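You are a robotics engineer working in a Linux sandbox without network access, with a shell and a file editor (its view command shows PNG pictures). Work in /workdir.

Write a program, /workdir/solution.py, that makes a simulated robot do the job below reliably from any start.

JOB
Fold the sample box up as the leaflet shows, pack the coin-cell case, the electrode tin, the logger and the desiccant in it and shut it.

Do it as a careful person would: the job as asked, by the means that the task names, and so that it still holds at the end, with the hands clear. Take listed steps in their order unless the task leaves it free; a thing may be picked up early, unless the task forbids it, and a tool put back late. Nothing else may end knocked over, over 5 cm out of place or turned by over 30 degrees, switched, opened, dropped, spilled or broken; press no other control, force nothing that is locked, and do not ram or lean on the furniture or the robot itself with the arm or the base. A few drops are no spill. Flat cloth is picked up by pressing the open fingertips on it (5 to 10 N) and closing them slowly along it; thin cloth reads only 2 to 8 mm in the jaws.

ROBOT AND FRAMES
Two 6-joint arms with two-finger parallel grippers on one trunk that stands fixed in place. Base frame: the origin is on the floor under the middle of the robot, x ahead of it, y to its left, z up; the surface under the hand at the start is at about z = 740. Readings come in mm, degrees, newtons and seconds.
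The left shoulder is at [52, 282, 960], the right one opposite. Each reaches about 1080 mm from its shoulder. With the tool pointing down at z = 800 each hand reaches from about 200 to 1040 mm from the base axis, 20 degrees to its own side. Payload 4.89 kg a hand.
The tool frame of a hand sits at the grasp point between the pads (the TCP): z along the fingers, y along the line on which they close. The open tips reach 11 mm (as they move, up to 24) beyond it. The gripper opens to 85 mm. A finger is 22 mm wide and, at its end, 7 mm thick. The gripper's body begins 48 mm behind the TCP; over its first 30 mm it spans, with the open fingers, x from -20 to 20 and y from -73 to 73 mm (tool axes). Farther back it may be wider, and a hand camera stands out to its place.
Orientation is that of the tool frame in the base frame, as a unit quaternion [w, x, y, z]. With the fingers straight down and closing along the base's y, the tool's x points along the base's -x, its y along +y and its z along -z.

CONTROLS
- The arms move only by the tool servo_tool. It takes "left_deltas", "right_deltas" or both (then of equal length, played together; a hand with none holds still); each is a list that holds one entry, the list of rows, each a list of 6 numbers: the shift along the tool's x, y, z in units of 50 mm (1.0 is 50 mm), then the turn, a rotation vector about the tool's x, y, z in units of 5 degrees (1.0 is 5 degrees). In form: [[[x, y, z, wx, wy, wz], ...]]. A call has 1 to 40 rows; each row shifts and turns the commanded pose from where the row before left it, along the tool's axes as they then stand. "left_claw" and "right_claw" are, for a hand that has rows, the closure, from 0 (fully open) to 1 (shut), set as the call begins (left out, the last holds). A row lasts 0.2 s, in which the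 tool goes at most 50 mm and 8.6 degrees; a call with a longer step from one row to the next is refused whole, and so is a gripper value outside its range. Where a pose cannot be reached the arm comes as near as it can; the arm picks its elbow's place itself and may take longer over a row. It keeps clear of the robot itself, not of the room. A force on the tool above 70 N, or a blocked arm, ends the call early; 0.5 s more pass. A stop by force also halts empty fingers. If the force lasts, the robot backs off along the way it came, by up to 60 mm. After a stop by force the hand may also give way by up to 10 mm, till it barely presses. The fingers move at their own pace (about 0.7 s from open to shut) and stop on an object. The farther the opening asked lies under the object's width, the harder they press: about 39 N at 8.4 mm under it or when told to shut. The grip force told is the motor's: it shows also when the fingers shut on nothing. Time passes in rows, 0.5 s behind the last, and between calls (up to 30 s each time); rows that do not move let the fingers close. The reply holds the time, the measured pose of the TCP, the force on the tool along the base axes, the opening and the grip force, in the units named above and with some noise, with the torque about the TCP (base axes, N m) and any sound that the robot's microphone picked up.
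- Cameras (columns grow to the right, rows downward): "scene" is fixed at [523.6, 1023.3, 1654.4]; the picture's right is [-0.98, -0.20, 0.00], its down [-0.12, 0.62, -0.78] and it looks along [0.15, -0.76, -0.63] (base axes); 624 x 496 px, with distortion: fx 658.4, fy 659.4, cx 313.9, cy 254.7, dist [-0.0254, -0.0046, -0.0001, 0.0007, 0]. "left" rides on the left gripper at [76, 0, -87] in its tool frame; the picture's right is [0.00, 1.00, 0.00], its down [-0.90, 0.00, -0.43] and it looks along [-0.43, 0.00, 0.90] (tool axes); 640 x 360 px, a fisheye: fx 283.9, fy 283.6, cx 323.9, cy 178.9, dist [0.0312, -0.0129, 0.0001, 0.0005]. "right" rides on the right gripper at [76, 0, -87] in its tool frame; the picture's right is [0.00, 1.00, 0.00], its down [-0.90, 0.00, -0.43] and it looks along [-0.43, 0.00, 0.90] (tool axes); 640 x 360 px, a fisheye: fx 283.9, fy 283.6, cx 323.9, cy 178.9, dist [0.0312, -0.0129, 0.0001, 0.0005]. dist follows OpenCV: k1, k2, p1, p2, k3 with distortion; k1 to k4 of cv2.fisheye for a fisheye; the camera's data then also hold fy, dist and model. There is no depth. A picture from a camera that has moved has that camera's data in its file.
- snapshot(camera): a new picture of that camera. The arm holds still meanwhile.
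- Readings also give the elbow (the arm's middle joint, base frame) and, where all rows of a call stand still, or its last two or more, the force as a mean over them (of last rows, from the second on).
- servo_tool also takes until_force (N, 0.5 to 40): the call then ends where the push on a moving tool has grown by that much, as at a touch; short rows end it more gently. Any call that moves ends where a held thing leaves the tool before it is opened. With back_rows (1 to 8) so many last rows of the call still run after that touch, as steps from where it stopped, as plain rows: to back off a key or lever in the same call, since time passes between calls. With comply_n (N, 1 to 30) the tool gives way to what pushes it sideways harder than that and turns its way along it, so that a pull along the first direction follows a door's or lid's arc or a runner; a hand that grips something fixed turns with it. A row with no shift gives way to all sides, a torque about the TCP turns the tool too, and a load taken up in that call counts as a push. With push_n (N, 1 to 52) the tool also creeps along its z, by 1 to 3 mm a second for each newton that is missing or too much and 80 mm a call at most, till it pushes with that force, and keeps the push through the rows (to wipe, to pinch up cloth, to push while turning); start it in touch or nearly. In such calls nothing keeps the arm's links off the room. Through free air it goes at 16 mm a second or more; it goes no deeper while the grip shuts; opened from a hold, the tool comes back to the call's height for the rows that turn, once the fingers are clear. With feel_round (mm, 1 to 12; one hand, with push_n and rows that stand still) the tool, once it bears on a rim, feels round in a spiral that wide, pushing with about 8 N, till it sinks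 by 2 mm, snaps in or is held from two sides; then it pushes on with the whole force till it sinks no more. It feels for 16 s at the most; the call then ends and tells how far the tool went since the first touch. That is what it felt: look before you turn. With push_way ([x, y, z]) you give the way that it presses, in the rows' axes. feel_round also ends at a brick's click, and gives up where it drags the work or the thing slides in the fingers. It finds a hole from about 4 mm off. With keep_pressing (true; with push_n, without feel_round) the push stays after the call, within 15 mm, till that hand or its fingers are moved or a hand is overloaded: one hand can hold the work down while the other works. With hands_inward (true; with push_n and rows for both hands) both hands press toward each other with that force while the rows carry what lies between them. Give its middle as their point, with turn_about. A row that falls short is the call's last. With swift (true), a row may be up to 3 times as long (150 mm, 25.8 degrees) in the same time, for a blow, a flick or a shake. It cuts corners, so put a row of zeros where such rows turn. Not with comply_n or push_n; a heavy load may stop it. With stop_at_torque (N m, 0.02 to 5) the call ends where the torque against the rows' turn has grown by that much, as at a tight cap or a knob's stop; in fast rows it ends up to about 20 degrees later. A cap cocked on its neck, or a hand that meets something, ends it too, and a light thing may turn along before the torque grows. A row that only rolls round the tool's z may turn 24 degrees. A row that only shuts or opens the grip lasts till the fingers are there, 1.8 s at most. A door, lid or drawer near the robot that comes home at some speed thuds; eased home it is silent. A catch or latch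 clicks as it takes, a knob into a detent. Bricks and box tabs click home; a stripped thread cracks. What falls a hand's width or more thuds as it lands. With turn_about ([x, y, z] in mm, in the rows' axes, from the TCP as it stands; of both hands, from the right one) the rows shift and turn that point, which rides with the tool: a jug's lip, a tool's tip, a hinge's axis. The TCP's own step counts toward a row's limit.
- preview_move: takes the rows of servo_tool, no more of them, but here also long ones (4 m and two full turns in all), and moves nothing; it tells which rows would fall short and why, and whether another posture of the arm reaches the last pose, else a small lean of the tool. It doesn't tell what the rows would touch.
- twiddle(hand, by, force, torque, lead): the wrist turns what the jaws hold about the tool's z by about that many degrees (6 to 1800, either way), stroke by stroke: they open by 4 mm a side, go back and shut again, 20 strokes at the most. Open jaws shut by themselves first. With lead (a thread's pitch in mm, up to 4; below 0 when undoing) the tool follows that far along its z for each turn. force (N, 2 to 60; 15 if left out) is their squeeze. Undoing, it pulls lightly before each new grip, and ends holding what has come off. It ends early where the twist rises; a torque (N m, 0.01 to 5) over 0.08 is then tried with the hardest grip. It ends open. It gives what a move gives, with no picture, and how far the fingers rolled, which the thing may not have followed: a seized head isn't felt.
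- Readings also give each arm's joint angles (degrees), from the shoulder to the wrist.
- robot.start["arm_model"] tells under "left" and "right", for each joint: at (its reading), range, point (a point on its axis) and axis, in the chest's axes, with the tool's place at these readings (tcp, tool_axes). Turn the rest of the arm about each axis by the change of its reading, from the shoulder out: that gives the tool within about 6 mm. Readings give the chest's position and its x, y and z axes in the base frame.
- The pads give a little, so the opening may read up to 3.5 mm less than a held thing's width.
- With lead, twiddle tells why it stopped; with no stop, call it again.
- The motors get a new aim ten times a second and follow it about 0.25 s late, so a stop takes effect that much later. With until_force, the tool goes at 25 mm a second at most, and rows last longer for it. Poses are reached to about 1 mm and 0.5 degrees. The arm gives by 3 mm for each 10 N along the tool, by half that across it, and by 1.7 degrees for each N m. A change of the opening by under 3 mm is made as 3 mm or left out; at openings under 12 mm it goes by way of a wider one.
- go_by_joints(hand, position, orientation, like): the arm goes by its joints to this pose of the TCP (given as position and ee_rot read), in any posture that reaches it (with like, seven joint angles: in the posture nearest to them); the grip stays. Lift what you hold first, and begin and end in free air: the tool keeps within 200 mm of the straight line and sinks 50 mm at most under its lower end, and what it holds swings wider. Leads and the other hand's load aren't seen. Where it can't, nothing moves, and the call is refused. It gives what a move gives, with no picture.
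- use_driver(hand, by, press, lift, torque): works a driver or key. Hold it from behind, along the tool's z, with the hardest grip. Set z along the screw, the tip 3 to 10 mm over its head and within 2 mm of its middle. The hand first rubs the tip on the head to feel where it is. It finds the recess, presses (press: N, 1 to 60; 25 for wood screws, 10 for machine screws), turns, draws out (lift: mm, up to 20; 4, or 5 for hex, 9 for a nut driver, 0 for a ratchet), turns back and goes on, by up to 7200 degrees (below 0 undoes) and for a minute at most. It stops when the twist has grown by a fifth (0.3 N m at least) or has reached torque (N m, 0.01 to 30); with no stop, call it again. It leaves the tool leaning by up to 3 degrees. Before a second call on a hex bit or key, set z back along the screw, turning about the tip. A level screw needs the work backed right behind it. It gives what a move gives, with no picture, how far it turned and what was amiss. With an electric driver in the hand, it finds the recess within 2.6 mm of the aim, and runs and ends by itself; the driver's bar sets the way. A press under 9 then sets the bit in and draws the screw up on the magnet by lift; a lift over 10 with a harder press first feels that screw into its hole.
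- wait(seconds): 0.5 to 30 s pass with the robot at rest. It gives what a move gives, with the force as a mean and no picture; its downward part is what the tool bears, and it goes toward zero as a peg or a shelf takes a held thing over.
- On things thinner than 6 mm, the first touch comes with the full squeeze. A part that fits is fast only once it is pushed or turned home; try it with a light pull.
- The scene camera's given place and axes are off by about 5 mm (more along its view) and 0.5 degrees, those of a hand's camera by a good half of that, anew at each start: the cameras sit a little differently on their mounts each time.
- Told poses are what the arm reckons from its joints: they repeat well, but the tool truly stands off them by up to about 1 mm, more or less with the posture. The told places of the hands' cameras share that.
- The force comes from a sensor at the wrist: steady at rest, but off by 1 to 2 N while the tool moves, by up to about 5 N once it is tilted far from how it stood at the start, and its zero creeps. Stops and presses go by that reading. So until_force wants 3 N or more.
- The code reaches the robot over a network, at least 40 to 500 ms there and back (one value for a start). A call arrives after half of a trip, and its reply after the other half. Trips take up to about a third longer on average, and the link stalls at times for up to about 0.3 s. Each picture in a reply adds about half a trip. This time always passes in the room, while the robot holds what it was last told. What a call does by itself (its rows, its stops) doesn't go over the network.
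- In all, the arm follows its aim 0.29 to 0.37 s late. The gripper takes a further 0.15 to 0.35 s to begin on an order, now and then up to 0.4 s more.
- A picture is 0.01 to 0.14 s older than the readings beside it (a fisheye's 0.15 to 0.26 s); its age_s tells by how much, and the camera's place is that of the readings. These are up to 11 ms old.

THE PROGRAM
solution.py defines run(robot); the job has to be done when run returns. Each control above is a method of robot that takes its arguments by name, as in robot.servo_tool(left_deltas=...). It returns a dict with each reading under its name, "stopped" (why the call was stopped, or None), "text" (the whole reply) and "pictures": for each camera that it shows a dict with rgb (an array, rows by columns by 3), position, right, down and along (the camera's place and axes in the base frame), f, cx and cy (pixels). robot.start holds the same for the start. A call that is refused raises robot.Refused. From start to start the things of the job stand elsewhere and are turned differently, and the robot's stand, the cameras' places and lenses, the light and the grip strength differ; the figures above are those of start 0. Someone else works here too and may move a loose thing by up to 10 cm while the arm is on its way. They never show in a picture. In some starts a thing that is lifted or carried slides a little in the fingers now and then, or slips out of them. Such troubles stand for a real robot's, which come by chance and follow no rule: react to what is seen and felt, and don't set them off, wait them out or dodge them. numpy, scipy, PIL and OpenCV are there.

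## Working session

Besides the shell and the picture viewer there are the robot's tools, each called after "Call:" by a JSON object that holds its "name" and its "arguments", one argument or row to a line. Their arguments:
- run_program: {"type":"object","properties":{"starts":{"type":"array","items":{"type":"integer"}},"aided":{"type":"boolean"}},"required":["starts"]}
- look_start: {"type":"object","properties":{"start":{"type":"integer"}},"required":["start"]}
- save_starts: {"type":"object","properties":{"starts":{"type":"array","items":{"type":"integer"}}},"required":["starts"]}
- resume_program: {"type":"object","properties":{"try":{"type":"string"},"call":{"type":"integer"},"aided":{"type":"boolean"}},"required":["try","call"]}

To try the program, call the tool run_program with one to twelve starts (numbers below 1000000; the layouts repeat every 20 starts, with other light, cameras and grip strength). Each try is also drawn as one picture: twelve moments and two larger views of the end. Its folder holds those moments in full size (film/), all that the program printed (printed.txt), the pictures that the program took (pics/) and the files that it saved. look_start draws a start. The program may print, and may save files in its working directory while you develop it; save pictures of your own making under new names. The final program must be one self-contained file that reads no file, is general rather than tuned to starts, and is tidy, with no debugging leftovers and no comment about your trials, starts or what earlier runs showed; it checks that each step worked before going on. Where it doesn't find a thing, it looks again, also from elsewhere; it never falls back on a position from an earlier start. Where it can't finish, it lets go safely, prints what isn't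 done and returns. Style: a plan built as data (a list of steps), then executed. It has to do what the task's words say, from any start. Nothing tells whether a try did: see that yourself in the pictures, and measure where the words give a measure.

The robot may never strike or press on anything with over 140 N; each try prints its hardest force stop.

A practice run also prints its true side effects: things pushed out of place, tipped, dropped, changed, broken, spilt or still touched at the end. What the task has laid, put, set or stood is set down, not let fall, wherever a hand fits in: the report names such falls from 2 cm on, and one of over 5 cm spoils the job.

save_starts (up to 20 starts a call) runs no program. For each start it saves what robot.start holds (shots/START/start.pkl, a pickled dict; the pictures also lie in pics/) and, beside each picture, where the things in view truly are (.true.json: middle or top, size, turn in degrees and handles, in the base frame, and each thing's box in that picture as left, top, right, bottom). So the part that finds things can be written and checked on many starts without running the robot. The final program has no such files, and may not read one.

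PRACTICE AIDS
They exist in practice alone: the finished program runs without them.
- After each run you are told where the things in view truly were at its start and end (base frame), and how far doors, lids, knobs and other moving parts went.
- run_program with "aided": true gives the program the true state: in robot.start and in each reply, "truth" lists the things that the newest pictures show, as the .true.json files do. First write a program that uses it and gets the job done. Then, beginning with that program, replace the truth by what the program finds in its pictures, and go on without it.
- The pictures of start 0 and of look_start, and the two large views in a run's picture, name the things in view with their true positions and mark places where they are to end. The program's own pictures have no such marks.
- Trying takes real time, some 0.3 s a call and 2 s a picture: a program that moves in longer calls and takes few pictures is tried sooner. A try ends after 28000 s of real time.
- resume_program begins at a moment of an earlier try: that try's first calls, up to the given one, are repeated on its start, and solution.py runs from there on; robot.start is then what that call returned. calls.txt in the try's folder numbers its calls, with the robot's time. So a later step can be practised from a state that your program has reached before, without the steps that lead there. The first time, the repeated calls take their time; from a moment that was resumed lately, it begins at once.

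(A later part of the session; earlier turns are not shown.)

Call:
{"name": "run_program", "arguments": {
  "starts": [100,101,102,103,104,105,106,107,108,109]
}}

```text
start 100: the program ran to its end; ended at 649 s after 349 calls; force stops 0; side effects: none; picture: runs/054_start100/film.png
truly, at the start (base frame, mm): sample box middle [658.0, 31.0, 741.0], turned 172.0 degrees; coin-cell case middle [860.0, -405.0, 748.0], turned -54.0 degrees; sample box inside top [657.0, 29.0, 743.0], turned 172.0 degrees; electrode tin middle [744.0, -360.0, 749.0], turned 150.0 degrees; logger middle [619.0, 370.0, 748.0], turned 14.0 degrees; desiccant middle [927.0, 316.0, 748.0], turned -140.0 degrees; sample box right lid wing middle [528.0, -181.0, 741.0], turned to 0.0 degrees (shut 90.0, open 0.0); sample box right front ear middle [565.0, 160.0, 741.0], turned to -0.0 degrees (shut 90.0, open 0.0); sample box lid middle [627.0, -191.0, 741.0], turned to 0.0 degrees (shut 90.0, open 0.0); sample box right back ear middle [534.0, -67.0, 741.0], turned to 0.0 degrees (shut 90.0, open 0.0); sample box inner wall middle [681.0, 201.0, 741.0], turned to -0.0 degrees (shut 90.0, open 0.0); sample box wall top middle [678.0, 173.0, 741.0], turned to -0.0 degrees (shut 90.0, open 0.0); sample box lid flap middle [612.0, -295.0, 741.0], turned to 0.0 degrees (shut 90.0, open 0.0); sample box front wall middle [674.0, 145.0, 741.0], turned to -0.0 degrees (shut 90.0, open 0.0); sample box back wall middle [642.0, -83.0, 741.0], turned to -0.0 degrees (shut 90.0, open 0.0); sample box right side middle [549.0, 46.0, 741.0], turned to 0.0 degrees (shut 90.0, open 0.0)
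truly, at the end (base frame, mm): sample box middle [702.0, 51.0, 741.0], turned -180.0 degrees; sample box wall top middle [702.0, 137.0, 793.0], turned to 87.3 degrees (shut 90.0, open 0.0); sample box lid flap middle [702.0, 128.0, 774.0], turned to 87.8 degrees (shut 90.0, open 0.0); sample box front wall middle [702.0, 140.0, 767.0], turned to 89.4 degrees (shut 90.0, open 0.0); sample box lid middle [702.0, 44.0, 794.0], turned to 91.7 degrees (shut 90.0, open 0.0); sample box back wall middle [703.0, -40.0, 767.0], turned to 87.5 degrees (shut 90.0, open 0.0); sample box right lid wing middle [623.0, 47.0, 774.0], turned to 91.2 degrees (shut 90.0, open 0.0); sample box right side middle [618.0, 50.0, 767.0], turned to 89.5 degrees (shut 90.0, open 0.0); sample box left lid wing middle [780.0, 48.0, 774.0], turned to 94.5 degrees (shut 90.0, open 0.0); sample box left side middle [786.0, 51.0, 767.0], turned to 89.6 degrees (shut 90.0, open 0.0); leaflet middle [1025.0, -41.0, 873.0], turned -105.0 degrees
truly, parts that move: sample box right lid wing turns from 90 (shut) to 0 (open) degrees: 0 at the start, 0 to 158.2 on the way, 91.2 at the end; sample box right front ear turns from 90 (shut) to 0 (open) degrees: -0 at the start, -65 to 153.6 on the way, 89.6 at the end; sample box lid turns from 90 (shut) to 0 (open) degrees: 0 at the start, -0.6 to 91.8 on the way, 91.7 at the end; sample box right back ear turns from 90 (shut) to 0 (open) degrees: 0 at the start, -65 to 154.8 on the way, 89.4 at the end; sample box inner wall turns from 90 (shut) to 0 (open) degrees: -0 at the start, -0 to 110.4 on the way, 91.9 at the end; sample box wall top turns from 90 (shut) to 0 (open) degrees: -0 at the start, -0 to 98.1 on the way, 87.3 at the end; sample box lid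 flap turns from 90 (shut) to 0 (open) degrees: 0 at the start, 0 to 107.6 on the way, 87.8 at the end; sample box front wall turns from 90 (shut) to 0 (open) degrees: -0 at the start, -0 to 90.5 on the way, 89.4 at the end
roll the inner wall over: the inner wall didn't come flat against the front wall
The box is packed and shut.

start 101: the program ran to its end; ended at 614 s after 304 calls; force stops 0; side effects: none; picture: runs/054_start101/film.png
truly, at the start (base frame, mm): sample box middle [483.0, -145.0, 741.0], turned -10.0 degrees; coin-cell case middle [618.0, -405.0, 748.0], turned 136.0 degrees; sample box inside top [483.0, -144.0, 743.0], turned -10.0 degrees; electrode tin middle [465.0, -477.0, 749.0], turned -110.0 degrees; logger middle [663.0, 262.0, 748.0], turned 87.0 degrees; desiccant middle [617.0, 384.0, 748.0], turned 125.0 degrees; sample box right lid wing middle [620.0, 62.0, 741.0], turned to 0.0 degrees (shut 90.0, open 0.0); sample box lid flap middle [540.0, 179.0, 741.0], turned to 0.0 degrees (shut 90.0, open 0.0); sample box lid middle [522.0, 76.0, 741.0], turned to 0.0 degrees (shut 90.0, open 0.0); sample box right front ear middle [571.0, -278.0, 741.0], turned to -0.0 degrees (shut 90.0, open 0.0); sample box left lid wing middle [424.0, 96.0, 741.0], turned to 0.0 degrees (shut 90.0, open 0.0); sample box right back ear middle [611.0, -52.0, 741.0], turned to 0.0 degrees (shut 90.0, open 0.0); sample box back wall middle [503.0, -32.0, 741.0], turned to -0.0 degrees (shut 90.0, open 0.0); leaflet middle [840.0, -32.0, 873.0], turned -77.0 degrees; sample box right side middle [591.0, -164.0, 741.0], turned to 0.0 degrees (shut 90.0, open 0.0); sample box inner wall middle [454.0, -315.0, 741.0], turned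 to -0.0 degrees (shut 90.0, open 0.0)
truly, at the end (base frame, mm): sample box middle [494.0, -133.0, 741.0], turned -5.0 degrees; sample box wall top middle [486.0, -218.0, 792.0], turned to 90.7 degrees (shut 90.0, open 0.0); sample box lid flap middle [487.0, -210.0, 773.0], turned to 87.7 degrees (shut 90.0, open 0.0); sample box front wall middle [486.0, -221.0, 767.0], turned to 89.4 degrees (shut 90.0, open 0.0); sample box lid middle [495.0, -125.0, 793.0], turned to 91.9 degrees (shut 90.0, open 0.0); sample box back wall middle [503.0, -43.0, 767.0], turned to 87.5 degrees (shut 90.0, open 0.0); sample box left back ear middle [447.0, -42.0, 767.0], turned to 89.5 degrees (shut 90.0, open 0.0); sample box left lid wing middle [417.0, -122.0, 773.0], turned to 95.4 degrees (shut 90.0, open 0.0); sample box left side middle [410.0, -125.0, 767.0], turned to 89.8 degrees (shut 90.0, open 0.0); sample box right side middle [578.0, -140.0, 767.0], turned to 89.8 degrees (shut 90.0, open 0.0); leaflet middle [840.0, -32.0, 873.0], turned -77.0 degrees
truly, parts that move: sample box right lid wing turns from 90 (shut) to 0 (open) degrees: 0 at the start, 0 to 167.4 on the way, 96.7 at the end; sample box lid flap turns from 90 (shut) to 0 (open) degrees: 0 at the start, 0 to 108.3 on the way, 87.7 at the end; sample box lid turns from 90 (shut) to 0 (open) degrees: 0 at the start, -0.5 to 92 on the way, 91.9 at the end; sample box right front ear turns from 90 (shut) to 0 (open) degrees: -0 at the start, -66.7 to 152.9 on the way, 89.6 at the end; sample box left lid wing turns from 90 (shut) to 0 (open) degrees: 0 at the start, 0 to 165.2 on the way, 95.4 at the end; sample box right back ear turns from 90 (shut) to 0 (open) degrees: 0 at the start, -66.7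 to 153 on the way, 89.5 at the end; sample box back wall turns from 90 (shut) to 0 (open) degrees: -0 at the start, -0.2 to 90.5 on the way, 87.5 at the end; sample box right side turns from 90 (shut) to 0 (open) degrees: 0 at the start, 0 to 157.4 on the way, 89.8 at the end
The box is packed and shut.

start 102: the program ran to its end; ended at 718 s after 343 calls; force stops 0; side effects: none; picture: runs/054_start102/film.png
truly, at the start (base frame, mm): sample box middle [685.0, 108.0, 741.0], turned -25.0 degrees; coin-cell case middle [772.0, -305.0, 748.0], turned 34.0 degrees; sample box inside top [685.0, 110.0, 743.0], turned -25.0 degrees; electrode tin middle [544.0, -214.0, 749.0], turned 123.0 degrees; logger middle [576.0, 376.0, 748.0], turned 26.0 degrees; desiccant middle [536.0, 483.0, 748.0], turned -28.0 degrees; sample box left lid wing middle [692.0, 357.0, 741.0], turned to 0.0 degrees (shut 90.0, open 0.0); sample box lid middle [781.0, 311.0, 741.0], turned to 0.0 degrees (shut 90.0, open 0.0); sample box inner wall middle [611.0, -47.0, 741.0], turned to -0.0 degrees (shut 90.0, open 0.0); sample box lid flap middle [825.0, 406.0, 741.0], turned to 0.0 degrees (shut 90.0, open 0.0); sample box wall top middle [623.0, -21.0, 741.0], turned to -0.0 degrees (shut 90.0, open 0.0); sample box left back ear middle [635.0, 259.0, 741.0], turned to 0.0 degrees (shut 90.0, open 0.0); sample box front wall middle [636.0, 5.0, 741.0], turned to -0.0 degrees (shut 90.0, open 0.0); sample box left front ear middle [537.0, 51.0, 741.0], turned to -0.0 degrees (shut 90.0, open 0.0); sample box back wall middle [734.0, 212.0, 741.0], turned to -0.0 degrees (shut 90.0, open 0.0); sample box right front ear middle [735.0, -42.0, 741.0],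 turned to -0.0 degrees (shut 90.0, open 0.0)
truly, at the end (base frame, mm): sample box middle [678.0, -32.0, 741.0], turned -6.0 degrees; sample box wall top middle [668.0, -117.0, 793.0], turned to 89.4 degrees (shut 90.0, open 0.0); sample box lid flap middle [669.0, -109.0, 773.0], turned to 87.7 degrees (shut 90.0, open 0.0); sample box front wall middle [668.0, -121.0, 767.0], turned to 89.4 degrees (shut 90.0, open 0.0); sample box inner wall middle [669.0, -114.0, 767.0], turned to 89.8 degrees (shut 90.0, open 0.0); sample box lid middle [679.0, -25.0, 793.0], turned to 91.9 degrees (shut 90.0, open 0.0); sample box back wall middle [688.0, 58.0, 767.0], turned to 87.5 degrees (shut 90.0, open 0.0); sample box left back ear middle [632.0, 60.0, 767.0], turned to 89.5 degrees (shut 90.0, open 0.0); sample box left lid wing middle [600.0, -19.0, 774.0], turned to 93.2 degrees (shut 90.0, open 0.0); sample box left side middle [594.0, -22.0, 767.0], turned to 89.9 degrees (shut 90.0, open 0.0); sample box right side middle [761.0, -41.0, 767.0], turned to 89.9 degrees (shut 90.0, open 0.0); leaflet middle [984.0, 59.0, 873.0], turned -99.0 degrees
truly, parts that move: sample box left lid wing turns from 90 (shut) to 0 (open) degrees: 0 at the start, 0 to 161.3 on the way, 93.2 at the end; sample box lid turns from 90 (shut) to 0 (open) degrees: 0 at the start, -0.6 to 91.9 on the way, 91.9 at the end; sample box inner wall turns from 90 (shut) to 0 (open) degrees: -0 at the start, -0 to 107.5 on the way, 89.8 at the end; sample box lid flap turns from 90 (shut) to 0 (open) degrees: 0 at the start, 0 to 104.5 on the way, 87.7 at the end; sample box wall top turns from 90 (shut) to 0 (open) degrees: -0 at the start, -0 to 97.9 on the way, 89.4 at the end; sample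 box left back ear turns from 90 (shut) to 0 (open) degrees: 0 at the start, -63.5 to 158.9 on the way, 89.5 at the end; sample box front wall turns from 90 (shut) to 0 (open) degrees: -0 at the start, -0 to 90.5 on the way, 89.4 at the end; sample box left front ear turns from 90 (shut) to 0 (open) degrees: -0 at the start, -63.6 to 154.9 on the way, 89.6 at the end
pack the electrode tin: the electrode tin is not in the fingers
pack the desiccant: stopped in row 6 (left hand): the held thing left the tool; the commanded pose is now the measured one
The box is packed and shut.

start 103: the program ran to its end; ended at 662 s after 332 calls; force stops 0; side effects: none; picture: runs/054_start103/film.png
truly, at the start (base frame, mm): sample box middle [604.0, 27.0, 741.0], turned 179.0 degrees; coin-cell case middle [761.0, -311.0, 748.0], turned 156.0 degrees; sample box inside top [604.0, 25.0, 743.0], turned 179.0 degrees; electrode tin middle [601.0, -392.0, 749.0], turned -36.0 degrees; logger middle [653.0, 436.0, 748.0], turned 94.0 degrees; desiccant middle [824.0, 489.0, 748.0], turned -36.0 degrees; sample box lid middle [601.0, -198.0, 741.0], turned to 0.0 degrees (shut 90.0, open 0.0); sample box back wall middle [602.0, -88.0, 741.0], turned to -0.0 degrees (shut 90.0, open 0.0); sample box left lid wing middle [700.0, -202.0, 741.0], turned to 0.0 degrees (shut 90.0, open 0.0); sample box right lid wing middle [501.0, -199.0, 741.0], turned to 0.0 degrees (shut 90.0, open 0.0); sample box left back ear middle [712.0, -89.0, 741.0], turned to 0.0 degrees (shut 90.0, open 0.0); sample box right back ear middle [493.0, -86.0, 741.0], turned to 0.0 degrees (shut 90.0, open 0.0); sample box inner wall middle [607.0, 199.0, 741.0], turned to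 0.0 degrees (shut 90.0, open 0.0); sample box lid flap middle [599.0, -302.0, 741.0], turned to 0.0 degrees (shut 90.0, open 0.0); sample box wall top middle [606.0, 170.0, 741.0], turned to -0.0 degrees (shut 90.0, open 0.0); sample box front wall middle [606.0, 141.0, 741.0], turned to -0.0 degrees (shut 90.0, open 0.0)
truly, at the end (base frame, mm): sample box middle [599.0, 43.0, 741.0], turned -176.0 degrees; sample box wall top middle [593.0, 129.0, 793.0], turned to 88.2 degrees (shut 90.0, open 0.0); sample box lid flap middle [594.0, 120.0, 774.0], turned to 87.8 degrees (shut 90.0, open 0.0); sample box front wall middle [593.0, 132.0, 767.0], turned to 89.4 degrees (shut 90.0, open 0.0); sample box inner wall middle [593.0, 125.0, 768.0], turned to 91.0 degrees (shut 90.0, open 0.0); sample box lid middle [600.0, 36.0, 794.0], turned to 91.7 degrees (shut 90.0, open 0.0); sample box back wall middle [606.0, -47.0, 767.0], turned to 87.5 degrees (shut 90.0, open 0.0); sample box right back ear middle [550.0, -47.0, 767.0], turned to 89.4 degrees (shut 90.0, open 0.0); sample box right lid wing middle [520.0, 33.0, 774.0], turned to 90.7 degrees (shut 90.0, open 0.0); sample box right side middle [515.0, 37.0, 767.0], turned to 89.8 degrees (shut 90.0, open 0.0); sample box left side middle [683.0, 49.0, 767.0], turned to 89.9 degrees (shut 90.0, open 0.0); leaflet middle [953.0, 56.0, 873.0], turned -100.0 degrees
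truly, parts that move: sample box lid turns from 90 (shut) to 0 (open) degrees: 0 at the start, -0.4 to 91.8 on the way, 91.7 at the end; sample box back wall turns from 90 (shut) to 0 (open) degrees: -0 at the start, -0.1 to 90.5 on the way, 87.5 at the end; sample box left lid wing turns from 90 (shut) to 0 (open) degrees: 0 at the start, 0 to 164.3 on the way, 94.8 at the end; sample box right lid wing turns from 90 (shut) to 0 (open) degrees: 0 at the start, 0 to 156.9 on the way, 90.7 at the end; sample box left back ear turns from 90 (shut) to 0 (open) degrees: 0 at the start, -65.9 to 152.7 on the way, 89.5 at the end; sample box right back ear turns from 90 (shut) to 0 (open) degrees: 0 at the start, -53.6 to 161.5 on the way, 89.4 at the end; sample box inner wall turns from 90 (shut) to 0 (open) degrees: 0 at the start, 0 to 109.3 on the way, 91 at the end; sample box lid flap turns from 90 (shut) to 0 (open) degrees: 0 at the start, 0 to 109.2 on the way, 87.8 at the end
pack the desiccant: stopped in row 23 (left hand): the held thing left the tool; the commanded pose is now the measured one
The box is packed and shut.

start 104: the program ran to its end; ended at 662 s after 304 calls; force stops 0; side effects: none; picture: runs/054_start104/film.png
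truly, at the start (base frame, mm): sample box middle [641.0, -41.0, 741.0], turned 9.0 degrees; coin-cell case middle [770.0, -436.0, 748.0], turned 49.0 degrees; sample box inside top [640.0, -39.0, 743.0], turned 9.0 degrees; electrode tin middle [626.0, -336.0, 749.0], turned -100.0 degrees; logger middle [909.0, 290.0, 748.0], turned -4.0 degrees; desiccant middle [749.0, 380.0, 748.0], turned 81.0 degrees; sample box left front ear middle [550.0, -171.0, 741.0], turned to -0.0 degrees (shut 90.0, open 0.0); sample box inner wall middle [667.0, -211.0, 741.0], turned to -0.0 degrees (shut 90.0, open 0.0); sample box wall top middle [662.0, -183.0, 741.0], turned to -0.0 degrees (shut 90.0, open 0.0); sample box front wall middle [658.0, -154.0, 741.0], turned to -0.0 degrees (shut 90.0, open 0.0); sample box lid flap middle [591.0, 285.0, 741.0], turned to 0.0 degrees (shut 90.0, open 0.0); sample box left side middle [532.0, -57.0, 741.0], turned to -0.0 degrees (shut 90.0, open 0.0); sample box lid middle [607.0, 181.0, 741.0], turned to 0.0 degrees (shut 90.0, open 0.0); sample box right lid wing middle [704.0, 199.0, 741.0], turned to 0.0 degrees (shut 90.0, open 0.0); sample box right front ear middle [766.0, -138.0, 741.0], turned to -0.0 degrees (shut 90.0, open 0.0); sample box left lid wing middle [508.0, 169.0, 741.0], turned to 0.0 degrees (shut 90.0, open 0.0)
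truly, at the end (base frame, mm): sample box middle [684.0, -51.0, 741.0], turned -5.0 degrees; sample box wall top middle [676.0, -136.0, 793.0], turned to 87.1 degrees (shut 90.0, open 0.0); sample box lid flap middle [677.0, -128.0, 774.0], turned to 87.9 degrees (shut 90.0, open 0.0); sample box front wall middle [676.0, -140.0, 767.0], turned to 89.4 degrees (shut 90.0, open 0.0); sample box lid middle [685.0, -43.0, 794.0], turned to 91.6 degrees (shut 90.0, open 0.0); sample box back wall middle [692.0, 39.0, 767.0], turned to 87.5 degrees (shut 90.0, open 0.0); sample box left back ear middle [637.0, 40.0, 767.0], turned to 89.4 degrees (shut 90.0, open 0.0); sample box left lid wing middle [605.0, -40.0, 774.0], turned to 89.4 degrees (shut 90.0, open 0.0); sample box left side middle [600.0, -43.0, 767.0], turned to 89.7 degrees (shut 90.0, open 0.0); sample box right side middle [768.0, -58.0, 767.0], turned to 90.1 degrees (shut 90.0, open 0.0); leaflet middle [1029.0, 37.0, 873.0], turned -94.0 degrees
truly, parts that move: sample box left front ear turns from 90 (shut) to 0 (open) degrees: -0 at the start, -49.8 to 152.5 on the way, 89.6 at the end; sample box inner wall turns from 90 (shut) to 0 (open) degrees: -0 at the start, -0 to 109.3 on the way, 92.1 at the end; sample box wall top turns from 90 (shut) to 0 (open) degrees: -0 at the start, -0 to 98.2 on the way, 87.1 at the end; sample box front wall turns from 90 (shut) to 0 (open) degrees: -0 at the start, -0 to 90.5 on the way, 89.4 at the end; sample box lid flap turns from 90 (shut) to 0 (open) degrees: 0 at the start, 0 to 107.9 on the way, 87.9 at the end; sample box left side turns from 90 (shut) to 0 (open) degrees: -0 at the start, -0 to 152.3 on the way, 89.7 at the end; sample box lid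 turns from 90 (shut) to 0 (open) degrees: 0 at the start, -0.5 to 91.7 on the way, 91.6 at the end; sample box right lid wing turns from 90 (shut) to 0 (open) degrees: 0 at the start, 0 to 163.6 on the way, 94.3 at the end
The box is packed and shut.

start 105: the program ran to its end; ended at 663 s after 341 calls; force stops 1, the hardest at 70 N; side effects: none; picture: runs/054_start105/film.png
truly, at the start (base frame, mm): sample box middle [755.0, -60.0, 741.0], turned -27.0 degrees; coin-cell case middle [824.0, -326.0, 748.0], turned -64.0 degrees; sample box inside top [756.0, -59.0, 743.0], turned -27.0 degrees; electrode tin middle [848.0, -451.0, 749.0], turned -56.0 degrees; logger middle [587.0, 303.0, 748.0], turned 50.0 degrees; desiccant middle [782.0, 328.0, 748.0], turned -129.0 degrees; sample box left back ear middle [709.0, 91.0, 741.0], turned to 0.0 degrees (shut 90.0, open 0.0); sample box left lid wing middle [770.0, 188.0, 741.0], turned to 0.0 degrees (shut 90.0, open 0.0); sample box inner wall middle [677.0, -214.0, 741.0], turned to 0.0 degrees (shut 90.0, open 0.0); sample box left side middle [657.0, -11.0, 741.0], turned to 0.0 degrees (shut 90.0, open 0.0); sample box wall top middle [690.0, -188.0, 741.0], turned to -0.0 degrees (shut 90.0, open 0.0); sample box lid middle [857.0, 139.0, 741.0], turned to 0.0 degrees (shut 90.0, open 0.0); sample box front wall middle [703.0, -163.0, 741.0], turned to -0.0 degrees (shut 90.0, open 0.0); sample box left front ear middle [605.0, -113.0, 741.0], turned to -0.0 degrees (shut 90.0, open 0.0); sample box back wall middle [807.0, 42.0, 741.0], turned to -0.0 degrees (shut 90.0, open 0.0); sample box lid flap middle [904.0, 233.0, 741.0], turned to 0.0 degrees (shut 90.0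, open 0.0)
truly, at the end (base frame, mm): sample box middle [674.0, 10.0, 741.0], turned -2.0 degrees; sample box wall top middle [671.0, -76.0, 793.0], turned to 87.6 degrees (shut 90.0, open 0.0); sample box lid flap middle [671.0, -68.0, 774.0], turned to 87.9 degrees (shut 90.0, open 0.0); sample box front wall middle [671.0, -80.0, 767.0], turned to 89.4 degrees (shut 90.0, open 0.0); sample box lid middle [674.0, 17.0, 794.0], turned to 91.6 degrees (shut 90.0, open 0.0); sample box back wall middle [678.0, 100.0, 767.0], turned to 87.5 degrees (shut 90.0, open 0.0); sample box left lid wing middle [595.0, 16.0, 774.0], turned to 90.4 degrees (shut 90.0, open 0.0); sample box left side middle [590.0, 13.0, 767.0], turned to 89.9 degrees (shut 90.0, open 0.0); sample box right side middle [758.0, 6.0, 767.0], turned to 89.9 degrees (shut 90.0, open 0.0)
truly, parts that move: sample box left back ear turns from 90 (shut) to 0 (open) degrees: 0 at the start, -59.7 to 153.4 on the way, 89.5 at the end; sample box left lid wing turns from 90 (shut) to 0 (open) degrees: 0 at the start, 0 to 156.5 on the way, 90.4 at the end; sample box inner wall turns from 90 (shut) to 0 (open) degrees: 0 at the start, 0 to 109.6 on the way, 91.6 at the end; sample box left side turns from 90 (shut) to 0 (open) degrees: 0 at the start, 0 to 155.2 on the way, 89.9 at the end; sample box wall top turns from 90 (shut) to 0 (open) degrees: -0 at the start, -0 to 98.1 on the way, 87.6 at the end; sample box lid turns from 90 (shut) to 0 (open) degrees: 0 at the start, -0.5 to 91.7 on the way, 91.6 at the end; sample box front wall turns from 90 (shut) to 0 (open) degrees: -0 at the start, -0 to 90.5 on the way, 89.4 at the end; sample box left front ear turns from 90 (shut) to 0 (open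) degrees: -0 at the start, -59.7 to 152.7 on the way, 89.6 at the end
fold up one side: stopped in row 5 (right hand): the force on the tool passed its limit at 70 N (the readings are from after the stop); the commanded pose is now the measured one
The box is packed and shut.

start 106: the program ran to its end; ended at 716 s after 360 calls; force stops 0; side effects: none; picture: runs/054_start106/film.png
truly, at the start (base frame, mm): sample box middle [786.0, -39.0, 741.0], turned 179.0 degrees; coin-cell case middle [819.0, -487.0, 748.0], turned 124.0 degrees; sample box inside top [786.0, -41.0, 743.0], turned 179.0 degrees; electrode tin middle [672.0, -436.0, 749.0], turned 119.0 degrees; logger middle [763.0, 380.0, 748.0], turned -83.0 degrees; desiccant middle [800.0, 241.0, 748.0], turned -123.0 degrees; sample box right lid wing middle [682.0, -265.0, 741.0], turned to 0.0 degrees (shut 90.0, open 0.0); sample box lid middle [782.0, -263.0, 741.0], turned to 0.0 degrees (shut 90.0, open 0.0); sample box right back ear middle [674.0, -151.0, 741.0], turned to 0.0 degrees (shut 90.0, open 0.0); sample box lid flap middle [780.0, -368.0, 741.0], turned to 0.0 degrees (shut 90.0, open 0.0); sample box back wall middle [784.0, -154.0, 741.0], turned to -0.0 degrees (shut 90.0, open 0.0); sample box inner wall middle [789.0, 133.0, 741.0], turned to 0.0 degrees (shut 90.0, open 0.0); sample box right front ear middle [678.0, 78.0, 741.0], turned to -0.0 degrees (shut 90.0, open 0.0); sample box wall top middle [788.0, 104.0, 741.0], turned to -0.0 degrees (shut 90.0, open 0.0); sample box left lid wing middle [881.0, -268.0, 741.0], turned to 0.0 degrees (shut 90.0, open 0.0); sample box front wall middle [788.0, 76.0, 741.0], turned to -0.0 degrees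 (shut 90.0, open 0.0)
truly, at the end (base frame, mm): sample box middle [726.0, 24.0, 741.0], turned -176.0 degrees; sample box wall top middle [719.0, 109.0, 793.0], turned to 89.0 degrees (shut 90.0, open 0.0); sample box lid flap middle [720.0, 101.0, 774.0], turned to 88.0 degrees (shut 90.0, open 0.0); sample box front wall middle [719.0, 113.0, 767.0], turned to 89.4 degrees (shut 90.0, open 0.0); sample box lid middle [726.0, 16.0, 794.0], turned to 91.5 degrees (shut 90.0, open 0.0); sample box back wall middle [732.0, -66.0, 767.0], turned to 87.5 degrees (shut 90.0, open 0.0); sample box right back ear middle [677.0, -66.0, 767.0], turned to 89.4 degrees (shut 90.0, open 0.0); sample box right lid wing middle [648.0, 14.0, 774.0], turned to 93.1 degrees (shut 90.0, open 0.0); sample box right side middle [642.0, 17.0, 767.0], turned to 89.8 degrees (shut 90.0, open 0.0); sample box left side middle [809.0, 30.0, 767.0], turned to 89.9 degrees (shut 90.0, open 0.0); leaflet middle [1132.0, -127.0, 873.0], turned -90.0 degrees
truly, parts that move: sample box right lid wing turns from 90 (shut) to 0 (open) degrees: 0 at the start, 0 to 161.5 on the way, 93.1 at the end; sample box lid turns from 90 (shut) to 0 (open) degrees: 0 at the start, -0.6 to 91.6 on the way, 91.5 at the end; sample box right back ear turns from 90 (shut) to 0 (open) degrees: 0 at the start, -55.1 to 154.8 on the way, 89.4 at the end; sample box lid flap turns from 90 (shut) to 0 (open) degrees: 0 at the start, 0 to 106.1 on the way, 88 at the end; sample box back wall turns from 90 (shut) to 0 (open) degrees: -0 at the start, -0.3 to 90.5 on the way, 87.5 at the end; sample box inner wall turns from 90 (shut) to 0 (open) degrees: 0 at the start, 0 to 109.1 on the way, 90.2 at the end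; sample box right front ear turns from 90 (shut) to 0 (open) degrees: -0 at the start, -55.2 to 153.6 on the way, 89.6 at the end; sample box wall top turns from 90 (shut) to 0 (open) degrees: -0 at the start, -0 to 98.2 on the way, 89 at the end
The box is packed and shut.

start 107: the program ran to its end; ended at 678 s after 340 calls; force stops 0; side effects: none; picture: runs/054_start107/film.png
truly, at the start (base frame, mm): sample box middle [549.0, 127.0, 741.0], turned 160.0 degrees; coin-cell case middle [700.0, -232.0, 748.0], turned 80.0 degrees; sample box inside top [549.0, 125.0, 743.0], turned 160.0 degrees; electrode tin middle [551.0, -364.0, 749.0], turned -138.0 degrees; logger middle [632.0, 546.0, 748.0], turned 148.0 degrees; desiccant middle [654.0, 470.0, 748.0], turned -173.0 degrees; sample box left lid wing middle [565.0, -121.0, 741.0], turned to 0.0 degrees (shut 90.0, open 0.0); sample box inner wall middle [609.0, 288.0, 741.0], turned to -0.0 degrees (shut 90.0, open 0.0); sample box left back ear middle [613.0, -18.0, 741.0], turned to 0.0 degrees (shut 90.0, open 0.0); sample box lid middle [472.0, -84.0, 741.0], turned to -0.0 degrees (shut 90.0, open 0.0); sample box lid flap middle [436.0, -182.0, 741.0], turned to 0.0 degrees (shut 90.0, open 0.0); sample box wall top middle [599.0, 262.0, 741.0], turned to -0.0 degrees (shut 90.0, open 0.0); sample box front wall middle [589.0, 235.0, 741.0], turned to -0.0 degrees (shut 90.0, open 0.0); sample box back wall middle [510.0, 19.0, 741.0], turned to -0.0 degrees (shut 90.0, open 0.0); sample box right front ear middle [486.0, 272.0, 741.0], turned to -0.0 degrees (shut 90.0, open 0.0); sample box left front ear middle [692.0, 197.0, 741.0], turned to -0.0 degrees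 (shut 90.0, open 0.0)
truly, at the end (base frame, mm): sample box middle [571.0, 147.0, 741.0], turned 180.0 degrees; sample box wall top middle [572.0, 233.0, 793.0], turned to 89.0 degrees (shut 90.0, open 0.0); sample box lid flap middle [572.0, 225.0, 773.0], turned to 87.8 degrees (shut 90.0, open 0.0); sample box front wall middle [572.0, 237.0, 767.0], turned to 89.4 degrees (shut 90.0, open 0.0); sample box lid middle [571.0, 140.0, 793.0], turned to 91.8 degrees (shut 90.0, open 0.0); sample box back wall middle [571.0, 57.0, 767.0], turned to 87.5 degrees (shut 90.0, open 0.0); sample box right lid wing middle [493.0, 144.0, 774.0], turned to 93.7 degrees (shut 90.0, open 0.0); sample box right side middle [487.0, 148.0, 767.0], turned to 89.8 degrees (shut 90.0, open 0.0); sample box left side middle [655.0, 147.0, 767.0], turned to 89.8 degrees (shut 90.0, open 0.0); leaflet middle [868.0, 54.0, 873.0], turned -98.0 degrees
truly, parts that move: sample box left lid wing turns from 90 (shut) to 0 (open) degrees: 0 at the start, 0 to 164.5 on the way, 94.9 at the end; sample box inner wall turns from 90 (shut) to 0 (open) degrees: -0 at the start, -0 to 109.3 on the way, 90.2 at the end; sample box left back ear turns from 90 (shut) to 0 (open) degrees: 0 at the start, -61.7 to 157.5 on the way, 89.5 at the end; sample box lid turns from 90 (shut) to 0 (open) degrees: -0 at the start, -0.5 to 91.9 on the way, 91.8 at the end; sample box lid flap turns from 90 (shut) to 0 (open) degrees: 0 at the start, 0 to 107 on the way, 87.8 at the end; sample box wall top turns from 90 (shut) to 0 (open) degrees: -0 at the start, -0 to 98.1 on the way, 89 at the end; sample box front wall turns from 90 (shut) to 0 (open) degrees: -0 at the start, -0 to 90.5 on the way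, 89.4 at the end; sample box back wall turns from 90 (shut) to 0 (open) degrees: -0 at the start, -0.2 to 90.5 on the way, 87.5 at the end
pack the coin-cell case: stopped in row 7 (right hand): the held thing left the tool; the commanded pose is now the measured one
pack the desiccant: the desiccant is not in the fingers
The box is packed and shut.

start 108: the program ran to its end; ended at 613 s after 304 calls; force stops 0; side effects: none; picture: runs/054_start108/film.png
truly, at the start (base frame, mm): sample box middle [560.0, -34.0, 741.0], turned -29.0 degrees; coin-cell case middle [703.0, -384.0, 748.0], turned -143.0 degrees; sample box inside top [561.0, -32.0, 743.0], turned -29.0 degrees; electrode tin middle [581.0, -486.0, 749.0], turned -119.0 degrees; logger middle [560.0, 383.0, 748.0], turned 29.0 degrees; desiccant middle [504.0, 288.0, 748.0], turned 63.0 degrees; sample box lid middle [669.0, 162.0, 741.0], turned to 0.0 degrees (shut 90.0, open 0.0); sample box lid flap middle [720.0, 254.0, 741.0], turned to 0.0 degrees (shut 90.0, open 0.0); sample box left lid wing middle [584.0, 213.0, 741.0], turned to 0.0 degrees (shut 90.0, open 0.0); sample box right lid wing middle [758.0, 117.0, 741.0], turned to 0.0 degrees (shut 90.0, open 0.0); sample box back wall middle [616.0, 66.0, 741.0], turned to -0.0 degrees (shut 90.0, open 0.0); sample box left back ear middle [520.0, 119.0, 741.0], turned to 0.0 degrees (shut 90.0, open 0.0); sample box right back ear middle [711.0, 13.0, 741.0], turned to 0.0 degrees (shut 90.0, open 0.0); sample box right front ear middle [600.0, -188.0, 741.0], turned to -0.0 degrees (shut 90.0, open 0.0); leaflet middle [894.0, 25.0, 873.0], turned -99.0 degrees; sample box inner wall middle [477.0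, -184.0, 741.0], turned to 0.0 degrees (shut 90.0, open 0.0)
truly, at the end (base frame, mm): sample box middle [562.0, -112.0, 741.0], turned -6.0 degrees; sample box wall top middle [553.0, -198.0, 793.0], turned to 88.8 degrees (shut 90.0, open 0.0); sample box lid flap middle [554.0, -190.0, 774.0], turned to 87.9 degrees (shut 90.0, open 0.0); sample box front wall middle [553.0, -201.0, 767.0], turned to 89.4 degrees (shut 90.0, open 0.0); sample box inner wall middle [554.0, -194.0, 767.0], turned to 90.4 degrees (shut 90.0, open 0.0); sample box left front ear middle [499.0, -192.0, 767.0], turned to 89.6 degrees (shut 90.0, open 0.0); sample box lid middle [563.0, -105.0, 794.0], turned to 91.7 degrees (shut 90.0, open 0.0); sample box back wall middle [571.0, -22.0, 767.0], turned to 87.5 degrees (shut 90.0, open 0.0); sample box left back ear middle [515.0, -21.0, 767.0], turned to 89.5 degrees (shut 90.0, open 0.0); sample box left lid wing middle [484.0, -101.0, 774.0], turned to 93.3 degrees (shut 90.0, open 0.0); sample box left side middle [478.0, -104.0, 767.0], turned to 89.9 degrees (shut 90.0, open 0.0); sample box right side middle [646.0, -121.0, 767.0], turned to 89.9 degrees (shut 90.0, open 0.0); leaflet middle [894.0, 25.0, 873.0], turned -99.0 degrees
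truly, parts that move: sample box lid turns from 90 (shut) to 0 (open) degrees: 0 at the start, -0.5 to 91.7 on the way, 91.7 at the end; sample box lid flap turns from 90 (shut) to 0 (open) degrees: 0 at the start, 0 to 106.4 on the way, 87.9 at the end; sample box left lid wing turns from 90 (shut) to 0 (open) degrees: 0 at the start, 0 to 161.9 on the way, 93.3 at the end; sample box right lid wing turns from 90 (shut) to 0 (open) degrees: 0 at the start, 0 to 163.4 on the way, 94.3 at the end; sample box back wall turns from 90 (shut) to 0 (open) degrees: -0 at the start, -0.1 to 90.5 on the way, 87.5 at the end; sample box left back ear turns from 90 (shut) to 0 (open) degrees: 0 at the start, -66.8 to 158 on the way, 89.5 at the end; sample box right back ear turns from 90 (shut) to 0 (open) degrees: 0 at the start, -66.4 to 153.2 on the way, 89.4 at the end; sample box right front ear turns from 90 (shut) to 0 (open) degrees: -0 at the start, -66.4 to 152.6 on the way, 89.6 at the end
The box is packed and shut.

start 109: the program ran to its end; ended at 651 s after 330 calls; force stops 0; side effects: none; picture: runs/054_start109/film.png
truly, at the start (base frame, mm): sample box middle [711.0, -142.0, 741.0], turned 2.0 degrees; coin-cell case middle [800.0, -455.0, 748.0], turned -127.0 degrees; sample box inside top [711.0, -140.0, 743.0], turned 2.0 degrees; electrode tin middle [605.0, -406.0, 749.0], turned -94.0 degrees; logger middle [747.0, 277.0, 748.0], turned 46.0 degrees; desiccant middle [586.0, 334.0, 748.0], turned 73.0 degrees; sample box lid flap middle [698.0, 187.0, 741.0], turned to 0.0 degrees (shut 90.0, open 0.0); sample box left lid wing middle [602.0, 82.0, 741.0], turned to 0.0 degrees (shut 90.0, open 0.0); sample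 box lid middle [702.0, 82.0, 741.0], turned to 0.0 degrees (shut 90.0, open 0.0); sample box inner wall middle [718.0, -314.0, 741.0], turned to 0.0 degrees (shut 90.0, open 0.0); sample box wall top middle [717.0, -285.0, 741.0], turned to -0.0 degrees (shut 90.0, open 0.0); sample box right lid wing middle [801.0, 90.0, 741.0], turned to 0.0 degrees (shut 90.0, open 0.0); sample box front wall middle [716.0, -257.0, 741.0], turned to -0.0 degrees (shut 90.0, open 0.0); sample box left front ear middle [606.0, -261.0, 741.0], turned to -0.0 degrees (shut 90.0, open 0.0); sample box back wall middle [706.0, -27.0, 741.0], turned to -0.0 degrees (shut 90.0, open 0.0); sample box left back ear middle [597.0, -32.0, 741.0], turned to 0.0 degrees (shut 90.0, open 0.0)
truly, at the end (base frame, mm): sample box middle [625.0, -72.0, 741.0], turned -3.0 degrees; sample box wall top middle [621.0, -158.0, 793.0], turned to 89.3 degrees (shut 90.0, open 0.0); sample box lid flap middle [621.0, -150.0, 774.0], turned to 87.8 degrees (shut 90.0, open 0.0); sample box front wall middle [621.0, -162.0, 767.0], turned to 89.4 degrees (shut 90.0, open 0.0); sample box lid middle [625.0, -65.0, 794.0], turned to 91.7 degrees (shut 90.0, open 0.0); sample box back wall middle [629.0, 18.0, 767.0], turned to 87.5 degrees (shut 90.0, open 0.0); sample box left back ear middle [573.0, 16.0, 767.0], turned to 89.5 degrees (shut 90.0, open 0.0); sample box left lid wing middle [546.0, -65.0, 774.0], turned to 92.5 degrees (shut 90.0, open 0.0); sample box left side middle [541.0, -68.0, 767.0], turned to 89.9 degrees (shut 90.0, open 0.0); sample box right side middle [709.0, -76.0, 767.0], turned to 89.9 degrees (shut 90.0, open 0.0)
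truly, parts that move: sample box lid flap turns from 90 (shut) to 0 (open) degrees: 0 at the start, 0 to 107.4 on the way, 87.8 at the end; sample box left lid wing turns from 90 (shut) to 0 (open) degrees: 0 at the start, 0 to 160.6 on the way, 92.5 at the end; sample box lid turns from 90 (shut) to 0 (open) degrees: 0 at the start, -0.6 to 91.8 on the way, 91.7 at the end; sample box inner wall turns from 90 (shut) to 0 (open) degrees: 0 at the start, 0 to 109.1 on the way, 89.9 at the end; sample box wall top turns from 90 (shut) to 0 (open) degrees: -0 at the start, -0 to 98.2 on the way, 89.3 at the end; sample box right lid wing turns from 90 (shut) to 0 (open) degrees: 0 at the start, 0 to 165.4 on the way, 95.3 at the end; sample box front wall turns from 90 (shut) to 0 (open) degrees: -0 at the start, -0 to 90.5 on the way, 89.4 at the end; sample box left front ear turns from 90 (shut) to 0 (open) degrees: -0 at the start, -61.6 to 152.7 on the way, 89.6 at the end
The box is packed and shut.
```

```bash
cd /workdir/dev; cat > x4.py <<'EOF'
import sys,glob,cv2,numpy as np
ims=[]
for d in sorted(glob.glob('/workdir/runs/%03d_*'%int(sys.argv[1]))):
    fs=[f for f in sorted(glob.glob(d+'/pics/*.png')) if 'scene' not in f]
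    a=cv2.imread(fs[-4])[0:300,140:500]; b=cv2.imread(fs[-1])[0:300,140:500]
    im=np.hstack([a,b]); cv2.putText(im,d.split('start')[1],(5,25),0,0.9,(0,255,255),2); ims.append(cv2.resize(im,None,fx=0.72,fy=0.72,interpolation=cv2.INTER_AREA))
ims+=[ims[0]*0]*(-len(ims)%3)
cv2.imwrite('/workdir/pics/a.png',np.vstack([np.hstack(ims[i:i+3]) for i in range(0,len(ims),3)]))
EOF
python3 x4.py 54; sed -n 20,45p ../runs/054_start105/calls.txt | cut -c1-140; ls ../runs/054_start105/pics | head -40 | tr '\n' ' '
```

```text
20 26.7 s snapshot
21 26.8 s snapshot
22 29.6 s servo_tool
23 29.7 s snapshot
24 33.0 s servo_tool
25 35.8 s servo_tool
26 37.9 s servo_tool
27 39.4 s servo_tool
28 41.1 s servo_tool
29 42.3 s servo_tool
30 45.0 s servo_tool
31 45.1 s snapshot
32 45.2 s snapshot
33 49.6 s servo_tool
34 49.7 s snapshot
35 52.7 s servo_tool
36 55.5 s servo_tool
37 57.8 s servo_tool
38 61.0 s servo_tool
39 62.6 s servo_tool
40 67.7 s servo_tool
41 70.7 s servo_tool
42 72.1 s servo_tool
43 74.1 s servo_tool
44 75.3 s servo_tool
45 78.0 s servo_tool
000_left.json 000_left.png 000_right.json 000_right.png 000_scene.json 000_scene.png 003_left.json 003_left.png 004_right.json 004_right.png 008_left.json 008_left.png 009_right.json 009_right.png 012_left.json 012_left.png 013_right.json 013_right.png 017_left.json 017_left.png 018_right.json 018_right.png 023_left.json 023_left.png 024_right.json 024_right.png 027_left.json 027_left.png 037_left.json 037_left.png 038_right.json 038_right.png 041_left.json 041_left.png 057_left.json 057_left.png 058_right.json 058_right.png 062_left.json 062_left.png 
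```

View /workdir/pics/a.png

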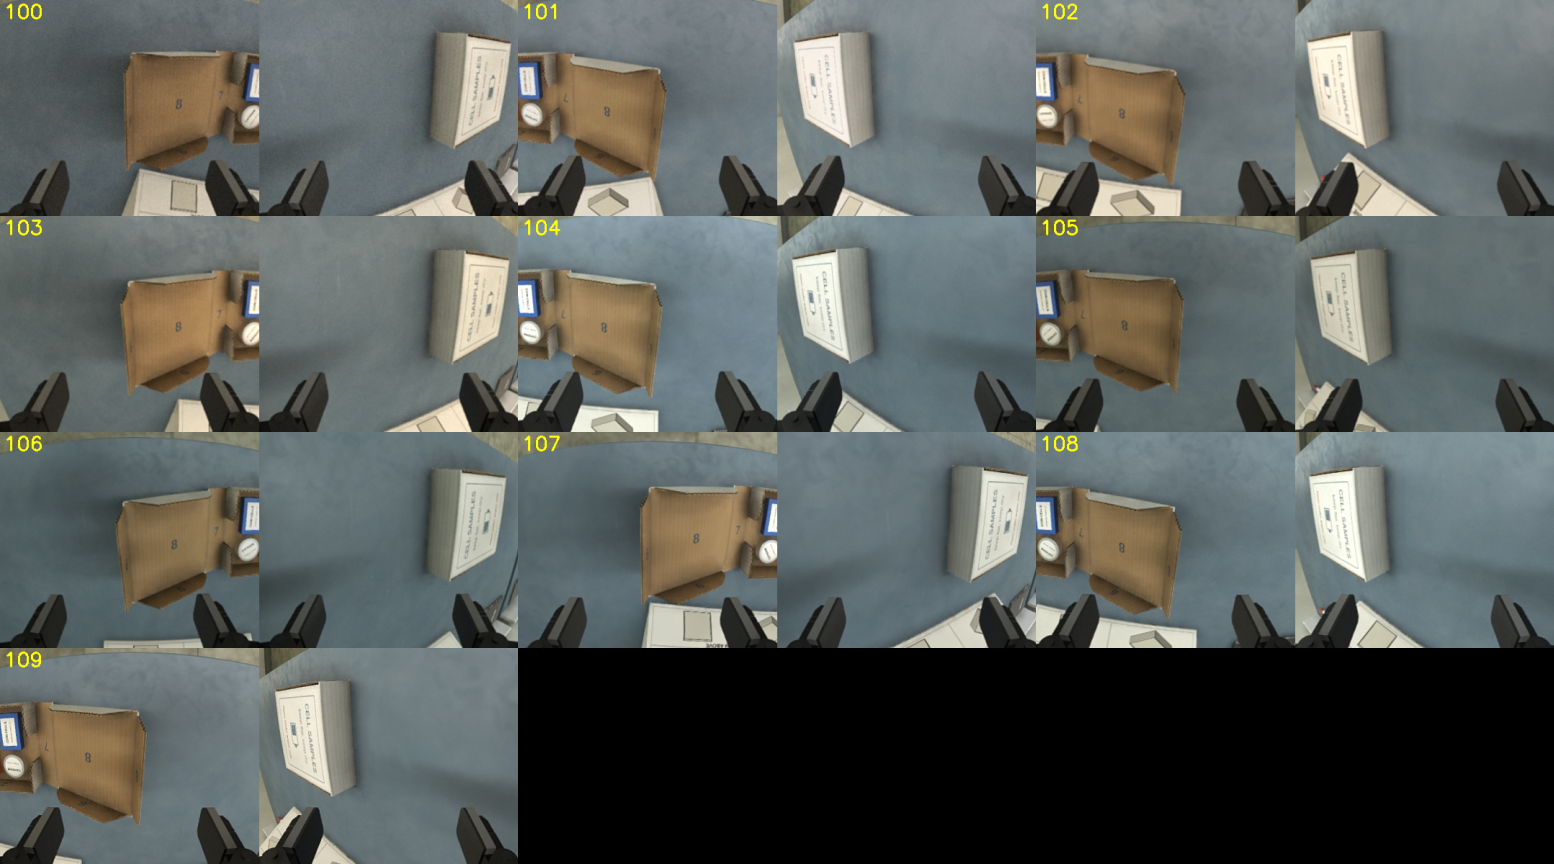

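```bash
cd /workdir; cmp solution.py final.py && echo same; wc -l solution.py; ls runs | tail -12; cat dev/x4.py; ls runs/054_start100 runs/054_start100/pics | head -80
```

```text
same
1412 solution.py
052_start90
053_start97
054_start100
054_start101
054_start102
054_start103
054_start104
054_start105
054_start106
054_start107
054_start108
054_start109
import sys,glob,cv2,numpy as np
ims=[]
for d in sorted(glob.glob('/workdir/runs/%03d_*'%int(sys.argv[1]))):
    fs=[f for f in sorted(glob.glob(d+'/pics/*.png')) if 'scene' not in f]
    a=cv2.imread(fs[-4])[0:300,140:500]; b=cv2.imread(fs[-1])[0:300,140:500]
    im=np.hstack([a,b]); cv2.putText(im,d.split('start')[1],(5,25),0,0.9,(0,255,255),2); ims.append(cv2.resize(im,None,fx=0.72,fy=0.72,interpolation=cv2.INTER_AREA))
ims+=[ims[0]*0]*(-len(ims)%3)
cv2.imwrite('/workdir/pics/a.png',np.vstack([np.hstack(ims[i:i+3]) for i in range(0,len(ims),3)]))
runs/054_start100:
calls.txt
film
film.png
pics
printed.txt
solution.py

runs/054_start100/pics:
000_left.json
000_left.png
000_right.json
000_right.png
000_scene.json
000_scene.png
003_left.json
003_left.png
004_right.json
004_right.png
008_left.json
008_left.png
009_right.json
009_right.png
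012_left.json
012_left.png
013_right.json
013_right.png
017_left.json
017_left.png
018_right.json
018_right.png
023_left.json
023_left.png
024_right.json
024_right.png
027_right.json
027_right.png
043_left.json
043_left.png
044_right.json
044_right.png
048_left.json
048_left.png
058_left.json
058_left.png
059_right.json
059_right.png
062_right.json
062_right.png
078_left.json
078_left.png
079_right.json
079_right.png
083_right.json
083_right.png
093_right.json
093_right.png
098_left.json
098_left.png
099_right.json
099_right.png
102_left.json
102_left.png
112_left.json
112_left.png
113_right.json
113_right.png
115_right.json
115_right.png
126_left.json
126_left.png
127_right.json
127_right.png
129_right.json
129_right.png
140_left.json
140_left.png
141_right.json
141_right.png
144_left.json
```

```bash
cd /workdir; cat > dev/x5.py <<'E'
import sys,glob,cv2,numpy as np
ims=[]
k=int(sys.argv[2])
for d in sorted(glob.glob('/workdir/runs/%03d_*'%int(sys.argv[1]))):
    fs=[f for f in sorted(glob.glob(d+'/pics/*.png')) if 'scene' not in f]
    print(d,[f.split('/')[-1] for f in fs[-7:]])
    im=cv2.imread(fs[k]); cv2.putText(im,d.split('start')[1],(5,25),0,0.9,(0,255,255),2); ims.append(cv2.resize(im,None,fx=0.8,fy=0.8,interpolation=cv2.INTER_AREA))
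ims+=[ims[0]*0]*(-len(ims)%3)
cv2.imwrite('/workdir/pics/a.png',np.vstack([np.hstack(ims[i:i+3]) for i in range(0,len(ims),3)]))
E
python3 dev/x5.py 54 -4
```

```text
/workdir/runs/054_start100 ['363_left.png', '367_left.png', '368_right.png', '370_right.png', '392_left.png', '393_right.png', '395_right.png']
/workdir/runs/054_start101 ['315_left.png', '320_left.png', '321_right.png', '323_left.png', '345_left.png', '346_right.png', '348_left.png']
/workdir/runs/054_start102 ['358_left.png', '362_left.png', '363_right.png', '365_left.png', '387_left.png', '388_right.png', '390_left.png']
/workdir/runs/054_start103 ['347_left.png', '351_left.png', '352_right.png', '354_right.png', '376_left.png', '377_right.png', '379_right.png']
/workdir/runs/054_start104 ['316_left.png', '320_left.png', '321_right.png', '323_left.png', '346_left.png', '347_right.png', '349_left.png']
/workdir/runs/054_start105 ['355_left.png', '359_left.png', '360_right.png', '362_left.png', '384_left.png', '385_right.png', '387_left.png']
/workdir/runs/054_start106 ['376_left.png', '381_left.png', '382_right.png', '384_right.png', '406_left.png', '407_right.png', '409_right.png']
/workdir/runs/054_start107 ['354_left.png', '359_left.png', '360_right.png', '362_right.png', '384_left.png', '385_right.png', '387_right.png']
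/workdir/runs/054_start108 ['316_left.png', '320_left.png', '321_right.png', '323_left.png', '345_left.png', '346_right.png', '349_left.png']
/workdir/runs/054_start109 ['343_left.png', '347_left.png', '348_right.png', '351_left.png', '373_left.png', '374_right.png', '376_left.png']
```

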